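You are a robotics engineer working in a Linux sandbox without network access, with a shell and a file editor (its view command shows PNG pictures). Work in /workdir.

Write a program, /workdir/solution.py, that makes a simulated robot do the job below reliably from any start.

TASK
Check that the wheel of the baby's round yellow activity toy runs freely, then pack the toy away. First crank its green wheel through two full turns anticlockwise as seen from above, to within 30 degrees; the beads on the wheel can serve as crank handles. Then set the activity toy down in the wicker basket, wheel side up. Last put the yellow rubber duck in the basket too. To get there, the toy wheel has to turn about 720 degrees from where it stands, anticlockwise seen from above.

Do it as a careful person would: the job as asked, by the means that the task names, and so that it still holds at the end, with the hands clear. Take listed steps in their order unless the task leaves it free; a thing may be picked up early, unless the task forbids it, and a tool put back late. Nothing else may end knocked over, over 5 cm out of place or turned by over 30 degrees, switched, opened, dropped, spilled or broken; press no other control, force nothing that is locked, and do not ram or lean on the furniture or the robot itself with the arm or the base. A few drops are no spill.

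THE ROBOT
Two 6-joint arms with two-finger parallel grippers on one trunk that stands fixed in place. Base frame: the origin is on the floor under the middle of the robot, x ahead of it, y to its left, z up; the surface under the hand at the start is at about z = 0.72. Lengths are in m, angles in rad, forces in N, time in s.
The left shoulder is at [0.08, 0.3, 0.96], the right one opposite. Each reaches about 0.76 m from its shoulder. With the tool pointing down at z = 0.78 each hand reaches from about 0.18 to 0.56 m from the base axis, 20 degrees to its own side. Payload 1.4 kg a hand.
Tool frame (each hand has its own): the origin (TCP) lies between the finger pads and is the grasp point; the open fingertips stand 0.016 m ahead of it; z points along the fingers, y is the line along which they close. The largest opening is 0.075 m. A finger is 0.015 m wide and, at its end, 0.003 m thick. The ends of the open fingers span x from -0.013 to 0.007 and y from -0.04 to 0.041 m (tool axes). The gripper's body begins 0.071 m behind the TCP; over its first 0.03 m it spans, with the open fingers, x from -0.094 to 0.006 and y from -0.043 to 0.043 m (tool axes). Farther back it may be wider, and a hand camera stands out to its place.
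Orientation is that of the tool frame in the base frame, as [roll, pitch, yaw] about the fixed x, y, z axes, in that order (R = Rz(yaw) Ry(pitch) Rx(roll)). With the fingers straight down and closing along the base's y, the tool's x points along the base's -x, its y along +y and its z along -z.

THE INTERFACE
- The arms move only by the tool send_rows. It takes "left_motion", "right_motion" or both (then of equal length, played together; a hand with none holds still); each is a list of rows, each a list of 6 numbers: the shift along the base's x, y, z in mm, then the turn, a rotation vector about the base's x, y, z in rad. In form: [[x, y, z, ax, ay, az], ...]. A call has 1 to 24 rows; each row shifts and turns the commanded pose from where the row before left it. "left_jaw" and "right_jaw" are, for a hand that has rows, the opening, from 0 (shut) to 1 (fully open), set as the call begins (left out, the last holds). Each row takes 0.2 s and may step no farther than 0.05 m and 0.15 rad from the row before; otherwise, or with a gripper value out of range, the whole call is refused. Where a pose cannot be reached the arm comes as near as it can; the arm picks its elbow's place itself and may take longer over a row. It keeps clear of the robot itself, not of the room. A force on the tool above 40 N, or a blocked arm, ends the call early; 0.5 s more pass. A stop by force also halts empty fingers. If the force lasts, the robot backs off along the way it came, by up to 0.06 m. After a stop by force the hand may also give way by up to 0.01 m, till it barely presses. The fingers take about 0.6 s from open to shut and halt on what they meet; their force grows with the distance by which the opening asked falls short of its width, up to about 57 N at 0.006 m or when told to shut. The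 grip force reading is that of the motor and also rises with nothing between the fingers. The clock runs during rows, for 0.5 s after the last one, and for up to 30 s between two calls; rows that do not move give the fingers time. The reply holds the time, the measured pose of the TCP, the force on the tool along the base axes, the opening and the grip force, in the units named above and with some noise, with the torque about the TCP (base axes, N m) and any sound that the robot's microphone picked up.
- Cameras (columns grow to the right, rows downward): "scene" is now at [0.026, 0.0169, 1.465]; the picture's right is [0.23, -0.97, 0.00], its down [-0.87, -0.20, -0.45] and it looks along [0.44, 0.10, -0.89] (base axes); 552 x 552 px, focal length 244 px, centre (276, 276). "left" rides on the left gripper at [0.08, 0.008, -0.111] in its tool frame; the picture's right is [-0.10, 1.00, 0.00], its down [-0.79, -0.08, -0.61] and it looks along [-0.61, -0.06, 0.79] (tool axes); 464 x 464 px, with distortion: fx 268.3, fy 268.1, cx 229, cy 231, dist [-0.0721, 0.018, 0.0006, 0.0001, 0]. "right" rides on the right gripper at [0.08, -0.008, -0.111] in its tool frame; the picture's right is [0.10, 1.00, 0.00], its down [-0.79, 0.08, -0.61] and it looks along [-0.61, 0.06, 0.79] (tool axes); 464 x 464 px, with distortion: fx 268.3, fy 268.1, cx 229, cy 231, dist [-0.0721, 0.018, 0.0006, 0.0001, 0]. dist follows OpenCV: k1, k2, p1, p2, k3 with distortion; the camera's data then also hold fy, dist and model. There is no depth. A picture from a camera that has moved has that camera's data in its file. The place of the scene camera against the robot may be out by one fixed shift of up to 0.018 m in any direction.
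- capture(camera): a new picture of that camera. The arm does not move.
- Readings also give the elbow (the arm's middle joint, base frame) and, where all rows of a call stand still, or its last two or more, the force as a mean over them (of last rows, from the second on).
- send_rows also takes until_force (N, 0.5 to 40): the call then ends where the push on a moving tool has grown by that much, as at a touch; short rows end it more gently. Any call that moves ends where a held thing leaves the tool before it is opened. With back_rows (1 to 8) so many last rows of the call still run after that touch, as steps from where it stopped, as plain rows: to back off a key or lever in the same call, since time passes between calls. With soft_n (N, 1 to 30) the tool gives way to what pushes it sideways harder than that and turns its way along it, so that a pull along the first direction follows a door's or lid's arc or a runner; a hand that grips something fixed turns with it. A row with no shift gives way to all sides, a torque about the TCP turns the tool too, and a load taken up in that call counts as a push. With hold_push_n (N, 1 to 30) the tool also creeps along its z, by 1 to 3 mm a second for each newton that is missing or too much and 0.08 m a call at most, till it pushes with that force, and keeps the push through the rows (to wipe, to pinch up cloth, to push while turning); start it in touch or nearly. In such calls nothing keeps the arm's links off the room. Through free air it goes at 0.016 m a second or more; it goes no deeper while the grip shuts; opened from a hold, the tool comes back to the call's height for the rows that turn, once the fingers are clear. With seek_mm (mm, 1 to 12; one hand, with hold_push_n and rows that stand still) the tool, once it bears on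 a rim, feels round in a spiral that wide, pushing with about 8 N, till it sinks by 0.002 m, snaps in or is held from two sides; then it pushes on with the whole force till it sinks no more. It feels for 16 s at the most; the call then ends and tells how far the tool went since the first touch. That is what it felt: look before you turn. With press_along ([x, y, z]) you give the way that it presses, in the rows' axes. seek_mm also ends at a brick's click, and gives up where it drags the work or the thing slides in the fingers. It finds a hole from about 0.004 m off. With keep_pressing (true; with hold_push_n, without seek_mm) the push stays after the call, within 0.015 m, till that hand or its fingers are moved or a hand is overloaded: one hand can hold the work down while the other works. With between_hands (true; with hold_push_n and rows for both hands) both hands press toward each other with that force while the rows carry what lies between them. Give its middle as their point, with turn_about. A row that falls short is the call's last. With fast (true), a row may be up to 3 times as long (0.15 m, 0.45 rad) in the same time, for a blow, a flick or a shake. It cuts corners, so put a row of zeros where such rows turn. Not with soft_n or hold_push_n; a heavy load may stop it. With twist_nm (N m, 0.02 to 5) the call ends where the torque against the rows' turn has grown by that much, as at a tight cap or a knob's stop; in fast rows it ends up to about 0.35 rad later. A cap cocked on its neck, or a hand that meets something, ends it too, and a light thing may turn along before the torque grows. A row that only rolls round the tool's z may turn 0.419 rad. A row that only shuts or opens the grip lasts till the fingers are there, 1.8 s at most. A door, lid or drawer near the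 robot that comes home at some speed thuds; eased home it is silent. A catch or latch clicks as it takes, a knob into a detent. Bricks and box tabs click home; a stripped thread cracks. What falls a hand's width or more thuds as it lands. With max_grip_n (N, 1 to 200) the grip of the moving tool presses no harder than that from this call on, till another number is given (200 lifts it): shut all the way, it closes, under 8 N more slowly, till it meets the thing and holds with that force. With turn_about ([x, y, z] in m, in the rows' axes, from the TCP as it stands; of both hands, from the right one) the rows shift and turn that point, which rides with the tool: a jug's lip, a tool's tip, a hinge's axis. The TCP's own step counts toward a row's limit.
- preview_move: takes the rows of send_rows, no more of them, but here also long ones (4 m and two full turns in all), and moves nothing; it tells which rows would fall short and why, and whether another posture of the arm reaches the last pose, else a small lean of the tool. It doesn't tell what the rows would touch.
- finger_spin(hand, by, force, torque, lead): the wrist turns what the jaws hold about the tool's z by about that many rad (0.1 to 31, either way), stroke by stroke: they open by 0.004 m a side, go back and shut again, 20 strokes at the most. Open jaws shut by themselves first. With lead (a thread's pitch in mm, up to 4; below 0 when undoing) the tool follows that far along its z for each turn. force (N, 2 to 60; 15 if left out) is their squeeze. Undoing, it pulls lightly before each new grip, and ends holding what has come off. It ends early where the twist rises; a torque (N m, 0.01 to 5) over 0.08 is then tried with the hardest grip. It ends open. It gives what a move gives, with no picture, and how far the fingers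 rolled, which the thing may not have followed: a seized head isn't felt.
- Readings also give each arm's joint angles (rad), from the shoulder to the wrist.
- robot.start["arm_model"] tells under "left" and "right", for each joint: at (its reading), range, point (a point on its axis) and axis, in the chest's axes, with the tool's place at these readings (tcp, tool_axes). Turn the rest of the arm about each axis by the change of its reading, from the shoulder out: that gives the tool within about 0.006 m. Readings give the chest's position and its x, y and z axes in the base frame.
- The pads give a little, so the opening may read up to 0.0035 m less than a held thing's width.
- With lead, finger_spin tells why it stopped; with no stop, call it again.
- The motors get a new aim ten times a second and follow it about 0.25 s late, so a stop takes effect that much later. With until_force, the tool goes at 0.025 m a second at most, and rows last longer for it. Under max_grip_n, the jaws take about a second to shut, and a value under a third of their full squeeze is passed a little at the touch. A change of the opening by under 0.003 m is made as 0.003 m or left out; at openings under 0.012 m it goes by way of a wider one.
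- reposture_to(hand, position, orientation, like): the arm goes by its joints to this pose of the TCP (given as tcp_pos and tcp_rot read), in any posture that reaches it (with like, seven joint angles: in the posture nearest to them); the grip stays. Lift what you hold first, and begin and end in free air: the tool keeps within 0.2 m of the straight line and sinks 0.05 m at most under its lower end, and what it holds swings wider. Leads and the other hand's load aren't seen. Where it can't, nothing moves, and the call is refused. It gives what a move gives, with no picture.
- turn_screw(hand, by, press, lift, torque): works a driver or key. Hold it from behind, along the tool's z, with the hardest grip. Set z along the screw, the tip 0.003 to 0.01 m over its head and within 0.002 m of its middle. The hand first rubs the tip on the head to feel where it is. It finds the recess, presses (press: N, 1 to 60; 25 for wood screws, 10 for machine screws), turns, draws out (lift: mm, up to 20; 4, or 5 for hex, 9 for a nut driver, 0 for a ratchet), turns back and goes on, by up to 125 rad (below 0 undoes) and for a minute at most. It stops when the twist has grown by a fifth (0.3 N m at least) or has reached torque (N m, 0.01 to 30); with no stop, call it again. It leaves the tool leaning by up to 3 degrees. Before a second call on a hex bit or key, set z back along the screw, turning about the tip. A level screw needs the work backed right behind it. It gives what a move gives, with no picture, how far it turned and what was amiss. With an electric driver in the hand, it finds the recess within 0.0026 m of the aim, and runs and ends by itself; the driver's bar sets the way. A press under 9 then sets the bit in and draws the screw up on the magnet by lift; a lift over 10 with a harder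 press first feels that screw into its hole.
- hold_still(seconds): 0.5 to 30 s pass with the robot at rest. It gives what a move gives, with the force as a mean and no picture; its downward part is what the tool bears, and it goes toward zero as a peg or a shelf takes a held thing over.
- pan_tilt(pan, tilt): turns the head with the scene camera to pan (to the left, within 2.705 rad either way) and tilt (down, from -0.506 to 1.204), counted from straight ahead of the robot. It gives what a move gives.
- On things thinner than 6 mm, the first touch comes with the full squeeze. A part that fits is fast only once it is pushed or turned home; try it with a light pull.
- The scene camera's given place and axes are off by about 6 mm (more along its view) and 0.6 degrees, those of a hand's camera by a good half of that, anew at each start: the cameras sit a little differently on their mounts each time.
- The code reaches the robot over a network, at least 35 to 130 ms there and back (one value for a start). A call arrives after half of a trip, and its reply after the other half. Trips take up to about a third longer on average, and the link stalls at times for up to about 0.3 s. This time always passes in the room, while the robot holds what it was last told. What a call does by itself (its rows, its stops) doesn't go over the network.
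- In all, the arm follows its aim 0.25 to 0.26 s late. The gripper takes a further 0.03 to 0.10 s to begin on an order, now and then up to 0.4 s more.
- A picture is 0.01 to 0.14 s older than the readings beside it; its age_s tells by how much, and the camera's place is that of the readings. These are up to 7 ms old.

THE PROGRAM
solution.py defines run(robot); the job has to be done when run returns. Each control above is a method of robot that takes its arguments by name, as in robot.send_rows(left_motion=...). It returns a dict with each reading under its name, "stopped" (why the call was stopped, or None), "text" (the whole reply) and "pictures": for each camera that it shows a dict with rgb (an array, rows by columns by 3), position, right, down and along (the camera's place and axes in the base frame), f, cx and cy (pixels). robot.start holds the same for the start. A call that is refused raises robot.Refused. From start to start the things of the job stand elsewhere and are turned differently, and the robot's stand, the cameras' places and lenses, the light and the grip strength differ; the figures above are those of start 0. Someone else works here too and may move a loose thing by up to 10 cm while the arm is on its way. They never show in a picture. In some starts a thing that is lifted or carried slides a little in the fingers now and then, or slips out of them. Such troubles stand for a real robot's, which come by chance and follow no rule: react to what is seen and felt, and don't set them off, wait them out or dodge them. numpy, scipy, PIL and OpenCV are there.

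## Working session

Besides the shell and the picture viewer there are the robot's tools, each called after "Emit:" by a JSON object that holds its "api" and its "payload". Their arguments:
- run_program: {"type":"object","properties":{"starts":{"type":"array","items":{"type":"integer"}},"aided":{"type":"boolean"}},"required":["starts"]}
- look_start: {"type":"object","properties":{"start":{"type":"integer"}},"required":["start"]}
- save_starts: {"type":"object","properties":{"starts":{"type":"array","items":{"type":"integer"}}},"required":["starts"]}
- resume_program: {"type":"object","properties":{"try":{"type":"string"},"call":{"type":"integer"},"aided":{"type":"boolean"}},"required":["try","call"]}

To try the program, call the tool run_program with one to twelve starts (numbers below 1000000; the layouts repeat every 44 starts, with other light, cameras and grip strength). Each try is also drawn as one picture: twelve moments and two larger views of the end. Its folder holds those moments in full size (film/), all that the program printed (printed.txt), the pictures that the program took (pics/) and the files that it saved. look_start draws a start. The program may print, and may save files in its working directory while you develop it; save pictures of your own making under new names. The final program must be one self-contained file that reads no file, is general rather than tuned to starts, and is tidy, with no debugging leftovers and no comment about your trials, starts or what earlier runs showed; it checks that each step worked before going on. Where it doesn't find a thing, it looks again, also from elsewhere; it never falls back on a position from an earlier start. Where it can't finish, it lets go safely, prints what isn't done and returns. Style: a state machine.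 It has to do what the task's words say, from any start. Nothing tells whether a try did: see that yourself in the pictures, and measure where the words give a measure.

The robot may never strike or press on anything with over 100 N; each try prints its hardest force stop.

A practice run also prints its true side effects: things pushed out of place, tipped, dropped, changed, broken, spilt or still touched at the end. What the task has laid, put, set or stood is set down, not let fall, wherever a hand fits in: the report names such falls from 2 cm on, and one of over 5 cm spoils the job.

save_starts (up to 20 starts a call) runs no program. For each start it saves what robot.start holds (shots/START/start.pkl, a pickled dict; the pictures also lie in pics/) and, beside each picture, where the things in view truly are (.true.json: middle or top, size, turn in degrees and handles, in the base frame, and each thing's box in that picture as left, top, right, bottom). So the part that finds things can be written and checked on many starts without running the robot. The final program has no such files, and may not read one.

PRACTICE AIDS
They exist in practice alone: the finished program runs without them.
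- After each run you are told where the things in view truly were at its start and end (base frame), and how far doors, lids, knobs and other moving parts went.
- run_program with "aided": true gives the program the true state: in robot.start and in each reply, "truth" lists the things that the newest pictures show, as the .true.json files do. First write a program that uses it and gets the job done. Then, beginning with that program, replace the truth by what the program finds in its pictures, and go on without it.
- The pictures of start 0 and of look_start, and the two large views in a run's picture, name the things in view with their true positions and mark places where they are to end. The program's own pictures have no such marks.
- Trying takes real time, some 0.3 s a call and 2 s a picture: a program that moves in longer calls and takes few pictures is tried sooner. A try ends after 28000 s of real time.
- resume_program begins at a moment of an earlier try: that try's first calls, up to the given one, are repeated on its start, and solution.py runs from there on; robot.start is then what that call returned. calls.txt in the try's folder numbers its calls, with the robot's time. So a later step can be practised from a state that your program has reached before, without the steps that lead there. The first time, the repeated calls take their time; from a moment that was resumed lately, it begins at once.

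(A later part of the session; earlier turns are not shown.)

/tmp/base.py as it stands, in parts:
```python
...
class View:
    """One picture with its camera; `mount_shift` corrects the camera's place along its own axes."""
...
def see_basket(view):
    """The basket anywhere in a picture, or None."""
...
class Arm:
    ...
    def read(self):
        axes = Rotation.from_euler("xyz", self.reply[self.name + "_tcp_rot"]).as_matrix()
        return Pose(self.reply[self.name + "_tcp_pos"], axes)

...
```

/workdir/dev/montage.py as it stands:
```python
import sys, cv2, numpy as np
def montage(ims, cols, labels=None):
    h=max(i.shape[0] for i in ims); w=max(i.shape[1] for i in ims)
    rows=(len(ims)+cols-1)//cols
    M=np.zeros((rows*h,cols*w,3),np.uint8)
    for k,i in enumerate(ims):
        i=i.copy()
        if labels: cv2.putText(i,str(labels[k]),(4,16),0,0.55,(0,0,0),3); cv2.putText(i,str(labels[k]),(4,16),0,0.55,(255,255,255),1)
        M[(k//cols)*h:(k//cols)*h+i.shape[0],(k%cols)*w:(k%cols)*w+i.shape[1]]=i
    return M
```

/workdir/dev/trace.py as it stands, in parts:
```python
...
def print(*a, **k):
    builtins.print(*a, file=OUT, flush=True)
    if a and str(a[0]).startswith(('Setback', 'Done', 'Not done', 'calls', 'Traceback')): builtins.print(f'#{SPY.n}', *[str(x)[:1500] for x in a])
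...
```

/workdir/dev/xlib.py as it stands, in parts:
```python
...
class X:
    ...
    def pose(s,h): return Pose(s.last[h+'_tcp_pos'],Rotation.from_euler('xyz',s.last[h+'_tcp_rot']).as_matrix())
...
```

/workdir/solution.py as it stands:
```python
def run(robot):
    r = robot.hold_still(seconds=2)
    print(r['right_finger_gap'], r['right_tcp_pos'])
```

```bash
cd /workdir; cat dev/load.py; cat > dev/t_hidden.py <<'E'
import pickle, sys, glob, re, numpy as np
exec(''.join(open(f).read() for f in sorted(glob.glob('/workdir/src/*.py'))))
np.set_printoptions(precision=3, suppress=True, linewidth=220)
cases = []
for path in sorted(glob.glob('/workdir/runs/01[1-4]_*/log.pkl')):
    start, log, views = pickle.load(open(path, 'rb'))
    held = False; known = None; last = None
    for n, (name, k, r) in enumerate(log, 1):
        if name == 'send_rows':
            held = any(0.03 < r[x + '_finger_gap'] < 0.06 and r[x + '_finger_force'] > 10 for x in ('left', 'right'))
        if name == 'capture' and k['camera'] == 'scene':
            if not held: last = r['pictures']['scene']
            elif last is not None: cases.append((path[14:-8], n, last, r['pictures']['scene']))
out = []
for run, n, free, pic in cases:
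    k = see_basket(View(free)); g = see_basket(View(pic))
    if k: out.append((run, n, k.pose.p, k.pose.R, pic, g.quality if g else 0))
pickle.dump(out, open('/workdir/dev/hidden.pkl', 'wb'))
print(len(out), np.sort([o[-1] for o in out]))
E
python3 dev/t_hidden.py
```

```text
import sys,pickle,time,json,glob,os; sys.path.insert(0,'/workdir/dev')
for f in sorted(glob.glob('/workdir/src/*.py')): exec(compile(open(f).read(),f,'exec'))
from montage import montage
np.set_printoptions(precision=4,suppress=True,linewidth=170)
def rpose(r,h): return Pose(r[h+'_tcp_pos'],Rotation.from_euler('xyz',r[h+'_tcp_rot']).as_matrix())
def truth(i):
    return {t['name']:t for c in ['scene','left','right'] for t in json.load(open(f'/workdir/shots/{i}/pics/000_{c}.true.json'))['things'] if 'top' not in t}
def dots(view,pts,z=2,col=(255,0,255),im=None):
    if im is None: im=cv2.resize(np.clip(view.rgb[...,::-1],0,255).astype(np.uint8),None,fx=z,fy=z,interpolation=cv2.INTER_CUBIC)
    for p in pts:
        if abs(p).max()<5000: cv2.circle(im,tuple(int(v) for v in (p+.5)*z),1 if z<3 else 2,col,-1)
    return im
def runlog(d):
    return pickle.load(open(f'/workdir/runs/{d}/log.pkl','rb'))
def views(d,L=None):
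    start,log,V=L or runlog(d); out=[]
    for n,name,p,R,before,held,toy in V:
        k=n-1
        while not (log[k][0]=='capture' and log[k][1]['camera']!='scene'): k-=1
        v=View(log[k][2]['pictures'][log[k][1]['camera']]); v.pose=Pose(p,R)
        out.append(dict(n=n,name=name,v=v,before=before and Pose(*before),held=held,toy=toy and Pose(*toy),truth={t['name']:t for t in log[k][2].get('truth',[]) if 'top' not in t}))
    return out
110 [0.    0.    0.    0.    0.    0.    0.    0.    0.    0.361 0.385 0.389 0.435 0.438 0.453 0.472 0.488 0.491 0.491 0.491 0.495 0.5   0.5   0.5   0.509 0.519 0.519 0.523 0.523 0.528 0.528 0.528 0.528 0.528 0.537 0.537
 0.541 0.542 0.546 0.546 0.546 0.546 0.546 0.546 0.556 0.556 0.561 0.561 0.565 0.57  0.574 0.574 0.579 0.583 0.583 0.587 0.589 0.593 0.598 0.598 0.598 0.602 0.606 0.607 0.607 0.607 0.607 0.607 0.607 0.611 0.611 0.617
 0.617 0.617 0.618 0.623 0.626 0.626 0.63  0.63  0.636 0.636 0.639 0.639 0.645 0.648 0.661 0.664 0.664 0.667 0.667 0.682 0.682 0.684 0.692 0.696 0.701 0.701 0.704 0.71  0.72  0.731 0.741 0.748 0.759 0.769 0.787 0.787
 0.787 0.88 ]
```

```bash
cd /workdir; ls; ls src dev; wc -l src/*.py; cat build.sh
```

```text
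build.sh
dev
pics
runs
shots
solution.py
src
start0
view
dev:
M.pkl
ba.py
basketba.py
duckba.py
duckba2.py
e1.py
e2.py
e3.py
e4.py
ed.py
explib.py
hidden.pkl
high.pkl
keys.py
kin.py
load.py
montage.py
ranges.py
scenes.pkl
sheet.py
t_basket.py
t_cloth.py
t_crank.py
t_duck.py
t_duck2.py
t_duckall.py
t_dv.py
t_false.py
t_held.py
t_hidden.py
t_log.py
t_plan.py
t_slip.py
t_spot.py
t_strokes.py
t_toy.py
t_wobble.py
t_wobble2.py
tips.py
tips2.py
tmp.pkl
toyfit0.py
tr.sh
trace.py
xlib.py

src:
00_head.py
10_geometry.py
20_view.py
30_toy.py
35_duck.py
40_basket.py
50_things.py
60_arm.py
70_plan.py
80_job.py
   68 src/00_head.py
   84 src/10_geometry.py
  150 src/20_view.py
  139 src/30_toy.py
  150 src/35_duck.py
   90 src/40_basket.py
  201 src/50_things.py
  195 src/60_arm.py
  187 src/70_plan.py
  370 src/80_job.py
 1634 total
#!/bin/bash
cd /workdir; cat src/*.py > solution.py; [ "$1" = dev ] && cat dev/trace.py >> solution.py; python3 -c "import ast;ast.parse(open('solution.py').read())"; wc -l solution.py
```

```bash
cd /workdir; cat src/00_head.py src/10_geometry.py src/20_view.py
```

```text
"""Crank the activity toy's wheel twice round, then pack the toy and the rubber duck into the basket."""
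from dataclasses import dataclass
from functools import cached_property
from itertools import chain

import cv2
import numpy as np
from scipy.ndimage import map_coordinates
from scipy.spatial.transform import Rotation

UP = np.array([0.0, 0.0, 1.0])
FINGERS_DOWN = np.diag([-1.0, 1.0, -1.0])
TABLE_Z = 0.72

WHEEL_GOAL = np.radians(720)
MAX_STEPS, MAX_SETBACKS = 300, 14

# The toy, in its own frame: the origin is on its underside, below the wheel's axle.
TOY_TOP = 0.033
WHEEL_CENTRE = np.array([0.0, 0.0, 0.0378])
WHEEL_RADIUS = 0.028
BEAD_CIRCLE, BEAD_Z = 0.0171, 0.0456
KEYS = np.array([[-0.045, -0.036, 0.0339], [0.045, -0.036, 0.0339]])
KEY_RADIUS = 0.0105
LABEL = np.array([[-0.035, 0.037, 0.0335], [0.035, 0.037, 0.0335], [0.035, 0.067, 0.0335], [-0.035, 0.067, 0.0335]])

# The basket: the origin is on its underside, in the middle, and x runs along its length.
BASKET_HEIGHT, BASKET_FLOOR = 0.13, 0.008
RIM_HALF, RIM_CORNER, RIM_TUBE = np.array([0.18, 0.125]), 0.033, 0.008
FOOT_HALF, FOOT_CORNER = np.array([0.1575, 0.1025]), 0.02
FLOOR_HALF = np.array([0.151, 0.096])

# The duck as ellipsoids (centre, radii): head, beak, body, rump, wings. The origin is on its underside, x ahead.
DUCK = np.array([[0.0161, 0, 0.0542, 0.0214, 0.0215, 0.021], [0.0371, 0, 0.0516, 0.0054, 0.0135, 0.0046],
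                 [-0.0059, 0, 0.0208, 0.0358, 0.0345, 0.0246], [-0.0275, 0, 0.0248, 0.0167, 0.0281, 0.016],
                 [-0.0013, 0.0327, 0.0261, 0.014, 0.0035, 0.0091], [-0.0013, -0.0327, 0.0261, 0.014, 0.0035, 0.0091]])
DUCK_HEAD, DUCK_MIDDLE, DUCK_AREA = DUCK[0, :3], np.array([0.0, 0.0, 0.031]), 0.004

# A finger as its hand's camera sees it: tool x, y beyond the pad's face, tool z.
FINGER_OUTLINE = np.array([[-0.0308, 0, -0.019], [-0.0068, 0, 0.0142], [0.0055, 0, 0.0157],
                           [0.005, 0.0035, 0.0183], [0.007, 0.0058, -0.005], [0.008, 0.0095, -0.022]])

# The robot's build.
SHOULDER = np.array([0.02, 0.96])
UPPER_ARM, FOREARM, FOREARM_BEND, WRIST_LINK = 0.264, 0.2523, 0.2406, 0.074
ROLL_AXIS, WRIST = np.array([-0.044, 0.0, 0.0]), np.array([-0.044, 0.0, -0.1664])
PLATE_MIDDLE, PLATE_HALF = np.array([0.035, 0.0, 0.86]), np.array([0.125, 0.435, 0.015])
HAND_CAMERA, FULL_OPENING = np.array([0.08, 0.0, -0.111]), 0.075

# The grips that are weighed up, and how far behind a grip the hand stops to look.
GRIP_YAWS, GRIP_TILTS = np.radians(np.arange(-180, 180, 10)), np.radians([0, 8, 16, 24, 32, 40, 48, 56])
HOVER = 0.065

# To keep the toy's body still while cranking, the fingertips grip higher than for carrying and bear down on the wheel.
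CRANK_RISE, CRANK_PRESS = 0.0011, 0.003


class Setback(Exception):
    """A step did not work out."""


@dataclass
class Sighting:
    pose: "Pose"
    quality: float
    dial: float = 0.0


# ---------------------------------------------------------------- geometry

def turn(vector):
    """Rotation matrices of rotation vectors of any shape."""
    vector = np.array(vector, float)
    return Rotation.from_rotvec(vector.reshape(-1, 3)).as_matrix().reshape(vector.shape + (3,))


def yawed(angle):
    return turn(np.multiply.outer(angle, UP))


def rotvec(matrix):
    return Rotation.from_matrix(matrix).as_rotvec()


def righting(direction):
    """The shortest turn, as a rotation vector, that makes this direction point up."""
    return unit(np.cross(direction, UP)) * np.arccos(np.clip(direction[2], -1, 1))


def wrap(angle):
    return (angle + np.pi) % (2 * np.pi) - np.pi


def unit(vectors):
    return vectors / (np.linalg.norm(vectors, axis=-1, keepdims=True) + 1e-12)


def circle(count):
    angles = (np.arange(count) + 0.5) * 2 * np.pi / count
    return np.stack([np.cos(angles), np.sin(angles)], -1)


def tool_axes(yaw, tilt):
    """Fingers down, leaning by `tilt` toward the bearing `yaw`, with the jaws level."""
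    return yawed(yaw) @ turn(np.multiply.outer(tilt, [0.0, -1.0, 0.0])) @ FINGERS_DOWN


class Pose:
    """A rigid placement: position p and axes R."""

    def __init__(self, p, R=np.eye(3)):
        self.p, self.R = np.array(p, float), np.array(R, float)

    def __mul__(self, other):
        return Pose(self.apply(other.p), self.R @ other.R)

    def apply(self, points):
        return np.asarray(points) @ self.R.T + self.p

    def local(self, points):
        return (np.asarray(points) - self.p) @ self.R

    def inverse(self):
        return Pose(-self.p @ self.R, self.R.T)

    def shifted(self, shift):
        return Pose(self.p + shift, self.R)

    def turned(self, vector, about):
        R = turn(vector)
        return Pose(about + R @ (self.p - about), R @ self.R)

    def backed(self, distance):
        return Pose(self.p - distance * self.R[:, 2], self.R)

    def toward(self, other, share):
        R = turn(share * rotvec(other.R @ self.R.T)) @ self.R
        return Pose(self.p + share * (other.p - self.p), R)

    def apart(self, other):
        """The distance and the angle to another pose."""
        return np.linalg.norm(other.p - self.p), np.linalg.norm(rotvec(other.R @ self.R.T))

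    @property
    def yaw(self):
        return np.arctan2(self.R[1, 0] - self.R[0, 1], self.R[0, 0] + self.R[1, 1])

    @property
    def lean(self):
        return np.arccos(np.clip(self.R[2, 2], -1, 1))


# ---------------------------------------------------------------- pictures

class View:
    """One picture with its camera; `mount_shift` corrects the camera's place along its own axes."""

    def __init__(self, picture, mount_shift=np.zeros(3)):
        self.rgb = np.asarray(picture["rgb"], np.float32)
        axes = np.array([picture["right"], picture["down"], picture["along"]], float).T
        self.given = Pose(picture["position"], turn(rotvec(axes)))
        self.pose = self.given * Pose(mount_shift)
        self.focal = np.array([picture["f"], picture.get("fy", picture["f"])])
        self.centre = np.array([picture["cx"], picture["cy"]])
        self.radial = np.asarray(picture.get("dist", [0.0, 0.0]), float)[:2]

    def _stretch(self, xy):
        square = np.minimum((xy * xy).sum(-1, keepdims=True), 2.5)
        return 1 + self.radial[0] * square + self.radial[1] * square ** 2

    def project(self, points):
        seen = self.pose.local(points)
        xy = seen[..., :2] / np.maximum(seen[..., 2:], 1e-3)
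        return xy * self._stretch(xy) * self.focal + self.centre

    def rays(self, pixels):
        xy = bent = (np.asarray(pixels, float) - self.centre) / self.focal
        for _ in range(5):
            xy = bent / self._stretch(xy)
        return unit(np.concatenate([xy, np.ones_like(xy[..., :1])], -1)) @ self.pose.R.T

    def on_level(self, pixels, z):
        """Where the rays through these pixels meet the level plane at height z."""
        rays = self.rays(pixels)
        return self.pose.p + rays * (z - self.pose.p[2]) / np.minimum(rays[..., 2:], -1e-3)

    def holds(self, pixels, border=1):
        return ((pixels >= border) & (pixels <= np.array(self.rgb.shape[1::-1]) - 1 - border)).all(-1)

    @cached_property
    def balanced(self):
        """The picture with the colour cast of the pale surfaces taken out."""
        rgb = cv2.GaussianBlur(self.rgb, (0, 0), 0.6)
        high, low = rgb.max(-1), rgb.min(-1)
        pale = (high > 110) & (high < 250) & (low > 0.72 * high)
        if pale.sum() < 0.04 * pale.size:
            return rgb
        cast = np.median(rgb[pale] / rgb[pale].mean(-1, keepdims=True), 0)
        return (rgb / cast).astype(np.float32)

    @cached_property
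    def colours(self):
        """Masks of the colours that the things of the job have."""
        hue, sat, val = cv2.split(cv2.cvtColor(self.balanced / 255, cv2.COLOR_RGB2HSV))
        shaded_yellow = (hue > 40) & (hue < 60) & (sat > 0.55) & (hue + 40 * sat > 68) & (val > 0.2)
        masks = {
            "yellow": (hue > 40) & (hue < 72) & (sat > 0.35) & ((sat + val > 1.3) | shaded_yellow),
            "glare": (hue > 48) & (hue < 72) & (sat > 0.2) & (val > 0.9),
            "green": (hue > 95) & (hue < 162) & (sat > 0.3) & (val > 0.15),
            "red": ((hue < 16) | (hue > 335)) & (sat > 0.45) & (val > 0.25),
            "beak": ((hue < 26) | (hue > 345)) & (sat > 0.62) & (sat + val > 1.05),
            "blue": (hue > 195) & (hue < 255) & (sat > 0.4) & (val > 0.18),
            "pale": (sat < 0.33) & (val > 0.42),
            "vivid": ((hue < 10) | (hue > 85)) & (sat > 0.35) & (val > 0.15),
            "dark": (sat < 0.3) & (val < 0.36),
            "wicker": (hue > 15) & (hue < 50) & (sat > 0.25) & (sat + val < 1.5) & (val > 0.1) & ~shaded_yellow,
        }
        return {name: mask.astype(np.float32) for name, mask in masks.items()}


def sample(image, pixels):
    """Bilinear values of an image at pixel positions of any shape; 0 outside."""
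    where = [pixels[..., 1], pixels[..., 0]]
    if image.ndim == 2:
        return map_coordinates(image, where, order=1)
    return np.stack([map_coordinates(image[..., k], where, order=1) for k in range(3)], -1)


def blobs(mask, least):
    """Pixel lists (column, row) of the connected patches of a mask, the largest first."""
    _, labels, stats, _ = cv2.connectedComponentsWithStats((mask > 0).astype(np.uint8))
    order = [k for k in np.argsort(-stats[:, cv2.CC_STAT_AREA]) if k and stats[k, cv2.CC_STAT_AREA] >= least]
    return [np.argwhere(labels == k)[:, ::-1].astype(np.float32) for k in order[:25]]


def outward(pixels, ahead):
    """Unit normals of an outline that runs from `pixels` to `ahead`."""
    step = ahead - pixels
    return unit(np.stack([-step[..., 1], step[..., 0]], -1))


def find_edges(view, image, pixels, normals, reach, least):
    """The steepest fall of `image` along each normal within `reach` pixels, and whether it is a clear one."""
    steps = np.arange(-reach - 1.5, reach + 1.51, 0.25)
    line = pixels[:, None] + normals[:, None] * steps[:, None]
    values = sample(image, line)
    fall = (values[:, :-12] - values[:, 12:]) * (view.holds(line[:, :-12]) & view.holds(line[:, 12:]))
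    steps = steps[6:-6]
    peak, at = fall.max(1), steps[fall.argmax(1)]
    weight = np.clip(fall - 0.6 * peak[:, None], 0, None) * (abs(steps - at[:, None]) < 2)
    offset = weight @ steps / (weight.sum(1) + 1e-9)
    return pixels + normals * offset[:, None], (peak > least) & (abs(at) < reach)


def fit_edges(project, edges, normals, spread, tolerance, start=None):
    """Parameters, held near 0 by their `spread`, that put project(parameters) on the edges; and the misses left."""
    spread = np.asarray(spread, float)
    x = np.zeros(len(spread)) if start is None else start / spread

    def misses(scaled):
        return ((project(scaled * spread) - edges) * normals).sum(-1)

    for _ in range(2):
        miss = misses(x)
        slope = np.stack([(misses(x + 1e-3 * e) - miss) / 1e-3 for e in np.eye(len(x))], 1)
        step = np.zeros(len(x))
        for width in (4 * tolerance, 2 * tolerance, tolerance, tolerance):
            weight = 1 / (1 + ((miss + slope @ step) / width) ** 2) ** 2 / tolerance ** 2
            normal = slope.T @ (slope * weight[:, None]) + np.eye(len(x))
            step = -np.linalg.solve(normal, slope.T @ (weight * miss) + x)
        x = x + step
    return x * spread, misses(x)


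def camera_shift(view, tool_in_camera, gap):
    """How far a hand camera sits from its given place, judged by the outline of the fingers; None if unclear."""
    points, ahead = [], []
    for (a, b), count in zip(zip(FINGER_OUTLINE, FINGER_OUTLINE[1:]), (10, 4, 2, 7, 6)):
        row = a + np.outer((np.arange(count) + 0.5) / count, b - a) + [0, gap / 2, 0]
        points += [row, row * [1, -1, 1]]
        ahead += [row - 1e-3 * (b - a), (row + 1e-3 * (b - a)) * [1, -1, 1]]
    tool = view.pose * tool_in_camera
    points, ahead = tool.apply(np.concatenate(points)), tool.apply(np.concatenate(ahead))

    def project(shift):
        return view.project(points - shift @ view.pose.R.T)

    normals = outward(view.project(points), view.project(ahead))
    light = cv2.GaussianBlur(view.rgb[..., :2].mean(-1), (0, 0), 0.7)
    grid = np.stack(np.meshgrid(np.arange(-9, 10), np.arange(-9, 10), np.arange(-9, 10) * 1.8), -1)
    grid = grid.reshape(-1, 1, 3) * 1e-3
    pixels, shade = project(grid), np.log(light + 20)
    contrast = np.clip(sample(shade, pixels + 2 * normals) - sample(shade, pixels - 2 * normals), -0.5, 0.5)
    shift = grid[contrast.mean(1).argmax(), 0]
    for reach in (3, 2):
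        edges, clear = find_edges(view, -light, project(shift), normals, reach, 20)
        if clear.mean() < 0.7:
            return None
        shift, miss = fit_edges(lambda s: project(s)[clear], edges[clear], normals[clear], [0.02] * 3, 0.7, shift)
    return shift if (abs(miss) < 0.8).sum() > 0.7 * len(points) else None
```

```bash
cd /workdir; cat src/40_basket.py src/50_things.py src/60_arm.py
```

```text
# ---------------------------------------------------------------- seeing the basket

def rounded_box(half, corner, spacing):
    """Points, anticlockwise, round a level rectangle with rounded corners."""
    ways, points = np.array([[1, 0], [0, 1], [-1, 0], [0, -1], [1, 0], [0, 1]]), []
    for k in range(4):
        first, last = (ways[k] + ways[k + 1]) * (half - corner), (ways[k + 2] + ways[k + 1]) * (half - corner)
        points += list(first + corner * circle(12)[3 * k:3 * k + 3])
        points += list(np.linspace(first, last, int(2 * half[k % 2] / spacing)) + corner * ways[k + 1])
    return np.c_[points, np.zeros(len(points))]


def basket_outline(eye):
    """The basket's outline seen from `eye`: points, and points a little further on."""
    rim = rounded_box(RIM_HALF - RIM_TUBE, RIM_CORNER - RIM_TUBE, 0.012) + (BASKET_HEIGHT - RIM_TUBE) * UP
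    foot = rounded_box(FOOT_HALF, FOOT_CORNER, 0.012)
    along = [unit(np.roll(loop, -1, 0) - np.roll(loop, 1, 0)) for loop in (rim, foot)]
    points = np.r_[rim + RIM_TUBE * unit(np.cross(along[0], eye - rim)), foot]
    flat = ((points - eye)[:, :2] / (eye - points)[:, 2:]).astype(np.float32)
    hull = cv2.convexHull(flat)
    outer = np.array([cv2.pointPolygonTest(hull, point.tolist(), True) < 0.002 for point in flat])
    return points[outer], (points + 1e-3 * np.concatenate(along))[outer]


def match_basket(view, centre, reach, yaws):
    """The basket's best place on the table within `reach` of a centre: (score, pose)."""
    steps = np.linspace(-reach, reach, 13)
    shifts = np.stack(np.meshgrid(steps, steps, [0.0]), -1).reshape(-1, 1, 3)
    evidence = view.colours["wicker"] - view.colours["pale"]
    best = (-np.inf, None)
    for yaw in yaws:
        pose = Pose([centre[0], centre[1], TABLE_Z], yawed(yaw))
        outline = basket_outline(pose.local(view.pose.p))[0][::2]
        out = unit(outline * [1, 1, 0])
        inside, outside = (sum(sample(evidence, view.project(pose.apply(outline + side * step * out) + shifts)).mean(1)
                               for step in (0.012, 0.03)) for side in (-1, 1))
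        score = (inside - outside) / 4
        if score.max() > best[0]:
            best = score.max(), pose.shifted(shifts[score.argmax(), 0])
    return best


def refine_basket(view, guess, spread):
    """Fit the basket's outline to the picture; `spread` is how far the camera may be off, in m and rad."""
    red, _, blue = cv2.split(view.balanced)
    size = view.focal[0] / np.linalg.norm(guess.p + BASKET_HEIGHT * UP - view.pose.p) / 1000
    weave = cv2.getStructuringElement(cv2.MORPH_ELLIPSE, (2 * int(1 + 3 * size) + 1,) * 2)
    warmth = cv2.morphologyEx((red - blue) / (red + blue + 30), cv2.MORPH_CLOSE, weave)
    x = np.zeros(6)

    def moved(x):
        return (guess * Pose([x[0], x[1], 0], yawed(x[2]))).shifted(x[3] * UP).turned([x[4], x[5], 0], view.pose.p)

    for reach in (max(5, 24 * size), max(4, 14 * size), max(3, 6 * size), 3):
        pose = moved(x)
        points, ahead = basket_outline(pose.local(view.pose.p))
        pixels = view.project(pose.apply(points))
        normals = outward(pixels, view.project(pose.apply(ahead)))
        edges, clear = find_edges(view, warmth, pixels, normals, reach, 0.08)
        clear &= sample(view.colours["pale"], edges + 3 * normals) > 0.5
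        clear &= sample(view.colours["wicker"], edges - 2 * normals) > 0.3
        if clear.sum() < 20:
            return None
        x, miss = fit_edges(lambda x: view.project(moved(x).apply(points[clear])), edges[clear], normals[clear],
                            [0.03, 0.03, 0.2, spread[0], spread[1], spread[1]], max(reach / 4, 0.8), x)
    return Sighting(moved(x), (abs(miss) < 1.5).sum() / len(points))


def see_basket(view):
    """The basket anywhere in a picture, or None."""
    wicker = cv2.morphologyEx(view.colours["wicker"], cv2.MORPH_OPEN, np.ones((3, 3), np.uint8))
    centres = [view.on_level(blob.mean(0), TABLE_Z + 0.09) for blob in blobs(wicker, 1200)[:4]]
    guesses = [match_basket(view, centre, 0.09, np.radians(np.arange(0, 180, 10)))
               for centre in centres if np.hypot(*centre[:2]) < 1.0]
    score, pose = max(guesses, key=lambda guess: guess[0], default=(0, None))
    return refine_basket(view, pose, (0.015, 0.01)) if score > 0.4 else None


def see_basket_near(view, rough):
    """The basket near a rough pose, in the picture of a hand that may be some degrees askew; or None."""
    guess = match_basket(view, rough.p, 0.04, rough.yaw + np.array([-0.06, 0.0, 0.06]))[1]
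    askew = [guess.turned([*way, 0], view.pose.p) for way in np.r_[[[0, 0]], 0.06 * circle(6)]]
    middle = guess.apply(BASKET_HEIGHT * UP)
    guesses = [pose.shifted(view.on_level(view.project(middle), pose.apply(BASKET_HEIGHT * UP)[2])
                            - pose.apply(BASKET_HEIGHT * UP)) for pose in askew]
    fits = filter(None, (refine_basket(view, pose, (0.01, 0.06)) for pose in guesses))
    best = max(fits, key=lambda fit: fit.quality, default=None)
    return best if best and best.quality > 0.3 else None


# ---------------------------------------------------------------- the things and the room

class Thing:
    """Something to be carried. `pose` is where it is believed to be; None while it is lost."""

    def __init__(self):
        self.pose, self.seen_near = None, False
        self.top_side = UP
        self.stopovers_made = 0
        self.missed_at, self.failed_grips = [], []

    def lose(self):
        self.pose, self.seen_near = None, False

    def pinch(self):
        return self.pose.apply(self.pinch_point)

    def level_axes(self):
        """Its axes as it would rest on a level surface."""
        return turn(righting(self.pose.R @ self.top_side)) @ self.pose.R

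    def grip(self, yaw, tilt):
        return Pose(*self.grips(np.asarray(yaw), np.asarray(tilt)))


class Toy(Thing):
    """The activity toy; it is cranked and carried by the rim of its wheel."""
    name = "activity toy"
    middle, radius, pinch_point = np.array([0, 0, TOY_TOP / 2]), 0.092, WHEEL_CENTRE
    opening, widths, squeeze = 0.071, (0.049, 0.061), 200
    follows_hand, turn_cost = 0.82, 1.0
    precision = 0.0007
    balls = np.r_[np.c_[slab_outline(10 * UP, middle, 0.071, 1e-3, 2.48, 2, 16), np.full(16, 0.0165)],
                  [[0, 0, 0.026, 0.026]]]

    def pinch_height(self):
        return WHEEL_CENTRE[2]

    @staticmethod
    def level_grips(yaws, tilts):
        """Tool offsets from the pinch point, and tool axes, that keep the fingertips just off the toy's top."""
        axes = tool_axes(yaws, tilts)
        behind = np.stack([np.cos(yaws), np.sin(yaws), 0 * yaws], -1) * np.maximum(0.008 - 0.011 * tilts, 0)[..., None]
        return -behind - 0.0036 * UP - axes @ [0.006, 0, 0.016], axes

    def grips(self, yaws, tilts):
        offsets, axes = self.level_grips(yaws, tilts)
        lean = turn(-righting(self.pose.R[:, 2]))
        return self.pinch() + offsets @ lean.T, lean @ axes

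    def awkwardness(self, axes):
        """Fingers that come down beside a key are avoided."""
        closing = (axes[..., 1] @ self.pose.R)[..., :2]
        return 0.6 * np.clip((abs(closing @ unit(KEYS[:, :2]).T).max(-1) - 0.93) / 0.07, 0, 1)

    def lies_between(self, tool, grip):
        miss = tool.p - grip.p
        return np.hypot(*miss[:2]) < 0.0025 and abs(miss[2]) < 0.0008 and tool.apart(grip)[1] < 0.03


class Duck(Thing):
    """The rubber duck; it is carried by its head."""
    name = "rubber duck"
    middle, radius, pinch_point = DUCK_MIDDLE, 0.044, DUCK_HEAD
    opening, widths, squeeze = 0.068, (0.028, 0.07), 30
    follows_hand, turn_cost = 1.0, 0.15
    precision = 0.002
    balls = np.array([[*DUCK_HEAD, 0.022], [0.033, 0, 0.052, 0.011], [-0.006, 0.009, 0.025, 0.027],
                      [-0.006, -0.009, 0.025, 0.027], [-0.02, 0, 0.024, 0.024], [0.01, 0, 0.021, 0.022]])

    def pinch_height(self):
        axes = self.level_axes()
        return duck_depth(axes) + axes[2] @ (DUCK_HEAD - DUCK_MIDDLE)

    @staticmethod
    def level_grips(yaws, tilts):
        axes = tool_axes(yaws, tilts)
        return -axes @ [-0.004, 0, 0.003], axes

    def grips(self, yaws, tilts):
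        offsets, axes = self.level_grips(yaws, tilts)
        return self.pinch() + offsets, axes

    def awkwardness(self, axes):
        """The jaws are best kept off the beak and the body."""
        closing = axes[..., 1] @ self.pose.R
        return 2 * closing[..., 0] ** 2 + 8 * (closing @ unit(DUCK[2, :3] - DUCK_HEAD)) ** 2

    def lies_between(self, tool, grip):
        return tool.apart(grip)[0] < 0.004


def hand_balls(opening):
    """The hand as balls (centre in the tool's frame, radius)."""
    finger = np.array([[-0.001, 0.002, 0.010, 0.007], [-0.006, 0.003, -0.008, 0.013], [-0.004, 0.008, -0.04, 0.013],
                       [-0.032, 0.004, -0.032, 0.012], [-0.004, 0.014, -0.066, 0.013], [-0.045, 0.012, -0.062, 0.015],
                       [-0.08, 0.012, -0.068, 0.013]]) + [0, opening / 2, 0, 0]
    side = np.r_[finger, [[-0.074, 0.025, -0.088, 0.022], [-0.014, 0.025, -0.088, 0.022]]]
    spine = [[-0.044, 0, -0.13, 0.04], [-0.044, 0, -0.18, 0.045], [-0.044, 0, -0.24, 0.04]]
    return np.r_[side, side * [1, -1, 1, 1], spine, [[0.035, 0, -0.12, 0.02], [*HAND_CAMERA, 0.03]]]


def box_distance(points, half):
    beyond = abs(points) - half
    return np.linalg.norm(np.maximum(beyond, 0), axis=-1) + np.minimum(beyond.max(-1), 0)


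class Room:
    """What is known of the table and of what stands on it."""
    CELL, CORNER, CLUTTER_TOP = 0.01, np.array([-0.3, -1.0]), TABLE_Z + 0.07

    def __init__(self):
        self.toy, self.duck, self.basket = Toy(), Duck(), None
        self.clutter_distance = np.ones((201, 141), np.float32)
        self.proven = np.zeros((0, 2), np.float32)

    def map_clutter(self, view):
        """Note the other things on the table, known by their strong colours."""
        vivid = cv2.morphologyEx(view.colours["vivid"] * (1 - toy_cover(view, self.toy.pose)),
                                 cv2.MORPH_OPEN, np.ones((3, 3), np.uint8))
        vivid = cv2.morphologyEx(vivid, cv2.MORPH_CLOSE, np.ones((5, 5), np.uint8))
        cells = np.stack(np.meshgrid(np.arange(141), np.arange(201)), -1) * self.CELL + self.CORNER
        taken = np.min([sample(vivid, view.project(np.insert(cells, 2, TABLE_Z + height, -1)))
                        for height in (0.02, 0.04)], 0) > 0.4
        taken &= box_distance(self.basket.local(np.insert(cells, 2, TABLE_Z, -1))[..., :2], RIM_HALF) > 0.02
        self.clutter_distance = cv2.distanceTransform(np.uint8(~taken), cv2.DIST_L2, 5) * self.CELL - 0.015

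    def note_footprints(self):
        """Whatever has stood somewhere proves that the table reaches there."""
        points = [self.basket.apply(rounded_box(FOOT_HALF, FOOT_CORNER, 0.1))[:, :2]]
        points += [thing.pose.apply(thing.middle)[:2] + 0.8 * thing.radius * circle(12)
                   for thing in (self.toy, self.duck) if thing.pose]
        self.proven = cv2.convexHull(np.float32(np.concatenate([self.proven] + points)))[:, 0]

    def move_basket(self, seen):
        """Take over a new pose of the basket; what lies in it goes along."""
        yaw = seen.yaw if self.basket is None else self.basket.yaw + wrap(2 * (seen.yaw - self.basket.yaw)) / 2
        basket = Pose([seen.p[0], seen.p[1], TABLE_Z], yawed(yaw))
        for thing in (self.toy, self.duck):
            if self.packed(thing):
                thing.pose = basket * self.basket.inverse() * thing.pose
        self.basket = basket

    def packed(self, thing):
        if thing.pose is None or self.basket is None:
            return False
        middle = self.basket.local(thing.pose.apply(thing.middle))
        return (abs(middle[:2]) < FLOOR_HALF).all() and middle[2] < BASKET_HEIGHT - 0.025

    def basket_distance(self, points):
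        local = self.basket.local(points)
        rise = np.clip(local[..., 2:] / (BASKET_HEIGHT - RIM_TUBE), 0, 1)
        inner = FLOOR_HALF + rise * (RIM_HALF - 2 * RIM_TUBE - FLOOR_HALF)
        inside = -box_distance(local[..., :2], inner - 0.018) + 0.018
        outside = box_distance(local[..., :2], RIM_HALF - RIM_CORNER) - RIM_CORNER
        return self.prism_distance(np.maximum(inside, outside), local[..., 2] - BASKET_HEIGHT)

    @staticmethod
    def prism_distance(beside, above):
        return np.hypot(np.maximum(beside, 0), np.maximum(above, 0)) + np.minimum(np.maximum(beside, above), 0)

    def clearance(self, positions, axes, balls, without=None, table=True):
        """The least distance from the balls, set at each of these poses, to anything else."""
        points = positions[..., None, :] + balls[:, :3] @ np.swapaxes(axes, -1, -2)
        clutter = sample(self.clutter_distance - 1, (points[..., :2] - self.CORNER) / self.CELL) + 1
        distances = [box_distance(points - PLATE_MIDDLE, PLATE_HALF),
                     self.prism_distance(clutter, points[..., 2] - self.CLUTTER_TOP)]
        if table:
            distances.append(points[..., 2] - TABLE_Z)
        if self.basket:
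            distances.append(self.basket_distance(points))
        for thing in (self.toy, self.duck):
            if thing.pose and thing is not without:
                beside = np.linalg.norm((points - thing.pose.apply(thing.middle))[..., :2], axis=-1) - thing.radius
                top = (thing.pose.apply(thing.balls[:, :3])[:, 2] + thing.balls[:, 3]).max()
                distances.append(self.prism_distance(beside, points[..., 2] - top))
        return (np.min(distances, 0) - balls[:, 3]).min(-1)

    def basket_spots(self, thing):
        """Pinch points for the thing on the basket's floor: the toy goes to one end, the duck where there is room."""
        if thing is self.toy:
            spots = np.array([[-0.05, 0], [0.05, 0]])
        else:
            spots = np.stack(np.meshgrid(np.arange(-0.13, 0.131, 0.01), np.arange(-0.06, 0.061, 0.015)), -1)
        return self.basket.apply(np.insert(spots.reshape(-1, 2), 2, BASKET_FLOOR + thing.pinch_height(), -1))

    def has_room_for(self, thing):
        spots = self.basket_spots(thing)
        return np.isfinite(fit_costs(self, thing, spots)).any()

    def table_spots(self, thing):
        """Pinch points for the thing on the open table, and a cost for those near the limit of its known extent."""
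        low, high = self.proven.min(0), self.proven.max(0)
        spots = np.stack(np.meshgrid(*[np.arange(a, b, 0.02) for a, b in zip(low, high)]), -1).reshape(-1, 2)
        depth = np.array([cv2.pointPolygonTest(self.proven, spot.tolist(), True) for spot in spots])
        spots = np.insert(spots, 2, TABLE_Z + thing.pinch_height(), -1)
        free = (depth > 0.03) & (box_distance(self.basket.local(spots)[:, :2], RIM_HALF) > 0.6 * thing.radius)
        free &= self.clearance(spots, np.eye(3), np.array([[0, 0, 0, 0.8 * thing.radius]]), thing, table=False) > 0
        return spots[free], (np.maximum(0.07 - depth[free], 0) / 0.03) ** 2


# ---------------------------------------------------------------- an arm

class Arm:
    """One arm with its hand and camera.

    The hand truly points some degrees away from where the motors read it; `skew` holds that turn, in axes that
    swing with the arm. `tool` and all goals are true poses, `read` and `aim` are in the motors' terms.
    """

    def __init__(self, robot, name):
        self.robot, self.name, self.reply = robot, name, robot.start
        self.base = (np.array(robot.start["chest position"]) + robot.start["arm_model"][name]["point"][0]) * [1, 1, 0]
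        self.aim, self.skew = self.read, np.zeros(3)
        self.tool_in_camera = View(robot.start["pictures"][name]).given.inverse() * self.read
        self.mount_shifts, self.margin = [], 0.0
        self.load, self.in_hand = None, None
        self.view(robot.start["pictures"][name])

    @property
    def read(self):
        axes = Rotation.from_euler("xyz", self.reply[self.name + "_tcp_rot"]).as_matrix()
        return Pose(self.reply[self.name + "_tcp_pos"], axes)

    @property
    def gap(self):
        return self.reply[self.name + "_finger_gap"]

    @property
    def tool(self):
        return self.skewed(self.read, 1)

    @property
    def trail(self):
        """How far the hand stays above its aim."""
        return self.read.p[2] - self.aim.p[2]

    def bearing(self, points):
        return np.arctan2(points[..., 1] - self.base[1], points[..., 0] - self.base[0])

    def skewed(self, pose, sign):
        pivot = pose.apply(ROLL_AXIS)
        return pose.turned(sign * yawed(self.bearing(pivot)) @ self.skew, pivot)

    def view(self, picture):
        if len(self.mount_shifts) < 3 and self.load is None and self.gap > 0.066:
            shift = camera_shift(View(picture), self.tool_in_camera, self.gap)
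            self.mount_shifts += [] if shift is None else [shift]
        view = View(picture, np.median(self.mount_shifts or [np.zeros(3)], 0))
        view.pose = self.tool * (view.given * self.tool_in_camera).inverse() * view.pose
        return view

    def look(self):
        return self.view(self.robot.capture(camera=self.name)["pictures"][self.name])

    def level_by(self, seen):
        """Learn the skew from a thing that is known to stand level; returns the thing's corrected pose."""
        pivot, correction = self.read.apply(ROLL_AXIS), righting(seen.R[:, 2])
        skew = self.skew + correction @ yawed(self.bearing(pivot))
        if np.linalg.norm(skew) > 0.14:
            return seen
        self.skew = skew
        return seen.turned(correction, pivot)

    def slack(self, positions, axes):
        """How far the joints stay from their limits at these tool poses (rad, or tenths of a metre of reach)."""
        pivots = positions + axes @ ROLL_AXIS - self.base
        axes = turn(-self.skew) @ yawed(-np.arctan2(pivots[..., 1], pivots[..., 0])) @ axes
        wrists = np.stack([np.hypot(pivots[..., 0], pivots[..., 1]), 0 * pivots[..., 0], pivots[..., 2]], -1)
        wrists = wrists + axes @ (WRIST - ROLL_AXIS)
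        axes = yawed(-np.arctan2(wrists[..., 1], wrists[..., 0])) @ axes
        x, z = axes[..., 0], axes[..., 2]
        side, pitch = np.arcsin(np.clip(z[..., 1], -1, 1)), np.arctan2(z[..., 0], z[..., 2]) % (2 * np.pi)
        roll = np.arctan2(x[..., 1] / np.cos(side), x[..., 0] * np.cos(pitch) - x[..., 2] * np.sin(pitch))
        out = np.hypot(wrists[..., 0], wrists[..., 1]) - SHOULDER[0] - WRIST_LINK * np.sin(pitch)
        rise = wrists[..., 2] - SHOULDER[1] - WRIST_LINK * np.cos(pitch)
        span = np.hypot(out, rise)
        bend = np.arccos(np.clip((span ** 2 - UPPER_ARM ** 2 - FOREARM ** 2) / (2 * UPPER_ARM * FOREARM), -1, 1))
        shoulder = np.arctan2(out, rise) - np.arctan2(FOREARM * np.sin(bend), UPPER_ARM + FOREARM * np.cos(bend))
        elbow = bend + FOREARM_BEND
        return np.min([10 * (UPPER_ARM + FOREARM - span), 2.06 - abs(roll), 1.2 - abs(side), 3.05 - elbow,
                       2 * (1.536 - abs(pitch - shoulder - elbow)), 2.05 - shoulder, shoulder + 1.0,
                       1.9 - abs(self.bearing(positions))], 0) - self.margin

    def stance(self, pose):
        """A pose as bearing, reach, height, two leans and a roll; straight lines in these terms suit the arm."""
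        bearing = self.bearing(pose.p)
        axes = yawed(-bearing) @ pose.R @ FINGERS_DOWN
        lean = -righting(axes[:, 2])
        roll = Pose(pose.p, turn(-lean) @ axes).yaw
        return np.array([bearing, np.hypot(*(pose.p - self.base)[:2]), pose.p[2], lean[0], lean[1], roll])

    def unfold(self, stances):
        """The positions and axes of stances."""
        bearing, reach, height, lean_x, lean_y, roll = np.moveaxis(np.asarray(stances, float), -1, 0)
        positions = self.base + np.stack([reach * np.cos(bearing), reach * np.sin(bearing), height], -1)
        return positions, yawed(bearing) @ turn(np.stack([lean_x, lean_y, 0 * roll], -1)) @ yawed(roll) @ FINGERS_DOWN

    @staticmethod
    def along(corners, step, swing):
        """Stances from the first corner through the others, at most a step and a swing apart."""
        stances = []
        for first, last in zip(corners, corners[1:]):
            change = last - first
            length = np.linalg.norm(change[:3] * [max(first[1], last[1]), 1, 1])
            angle = np.linalg.norm([change[3], change[4], change[0] + change[5]]) + 0.5 * abs(change[0])
            stances += list(np.linspace(first, last, int(np.ceil(max(length / step, angle / swing))) + 1)[1:])
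        return np.array(stances or corners[-1:])

    def aims(self, stances):
        return [self.skewed(Pose(*pose), -1) for pose in zip(*self.unfold(stances))]

    def motion(self, aims):
        """The rows that lead the commanded pose through these aims, under their argument's name."""
        return {self.name + "_motion": [np.r_[1000 * (last.p - first.p), rotvec(last.R @ first.R.T)].tolist()
                                        for first, last in zip([self.aim] + aims, aims)]}

    def can_follow(self, stances):
        """Ask the robot whether it reaches these stances in turn."""
        aims = self.aims(stances[::-1][::len(stances) // 24 + 1][::-1])
        return "fall short" not in self.robot.preview_move(**self.motion(aims))["text"]

    def send(self, aims, **options):
        """Step the commanded pose through these aims."""
        steps = []
        for first, last in zip([self.aim] + aims, aims):
            distance, angle = first.apart(last)
            count = int(max(distance / 0.045, angle / 0.14)) + 1
            steps += [first.toward(last, (k + 1) / count) for k in range(count)]
        for start in range(0, len(steps), 24):
            batch = steps[start:start + 24]
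            self.reply = self.robot.send_rows(**self.motion(batch), **options)
            self.aim = self.read if self.reply["stopped"] else batch[-1]
            self.check_load()
            if self.reply["stopped"]:
                raise Setback(f"the {self.name} arm {self.reply['stopped']}")
            if "out of reach" in self.reply["text"]:
                self.margin = min(self.margin + 0.04, 0.12)
                self.take_aim()
                raise Setback(f"the {self.name} arm fell short")

    def check_load(self):
        """Carry the load's believed pose along, and notice if the fingers have closed on nothing."""
        thing = self.load
        if thing and self.holds(thing):
            thing.pose = self.tool * self.in_hand
        elif thing:
            self.load = None
            thing.lose()
            raise Setback(f"the {thing.name} slipped out of the {self.name} hand")

    def take_aim(self):
        """Command the present pose outright, since a move that was cut short leaves the commanded pose unknown."""
        self.aim = self.read
        self.reply = self.robot.reposture_to(
            hand=self.name, position=self.reply[self.name + "_tcp_pos"],
            orientation=self.reply[self.name + "_tcp_rot"], like=self.reply[self.name + "_joint angles"])

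    def holds(self, thing):
        return thing.widths[0] < self.gap < thing.widths[1]

    def follow(self, stances):
        self.send(self.aims(stances))
        distance, angle = self.read.apart(self.aim)
        if distance > 0.035 or angle > 0.15:
            self.relax()
            raise Setback(f"the {self.name} arm did not get where it was sent")

    def glide(self, goal, step, swing=0.06):
        """Go straight to a pose nearby."""
        self.follow(self.along([self.stance(self.tool), self.stance(goal)], step, swing))

    def nudge(self, shift, swing=np.zeros(3), step=0.012):
        """Move the commanded pose in a straight line."""
        count = int(np.linalg.norm(shift) / step) + 1
        goal = self.aim.turned(swing, self.aim.p).shifted(shift)
        self.send([self.aim.toward(goal, (k + 1) / count) for k in range(count)])

    def settle(self, goal, tolerance):
        """Go to a pose nearby, correcting for the give and the friction of the joints."""
        for attempt in range(7):
            shift, swing = goal.p - self.tool.p, rotvec(goal.R @ self.tool.R.T)
            if np.linalg.norm(shift * [0.6, 0.6, 1]) < tolerance and np.linalg.norm(swing) < 0.008 + 6 * tolerance:
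                return
            if attempt and np.linalg.norm(self.aim.p + shift - self.read.p) > 0.025:
                return
            self.nudge(shift, swing)

    def relax(self):
        """Stop pushing on whatever the hand touches."""
        self.send([self.read])

    def set_jaws(self, opening, squeeze=200):
        self.send([self.aim], max_grip_n=squeeze, **{self.name + "_jaw": min(opening / FULL_OPENING, 1.0)})
```

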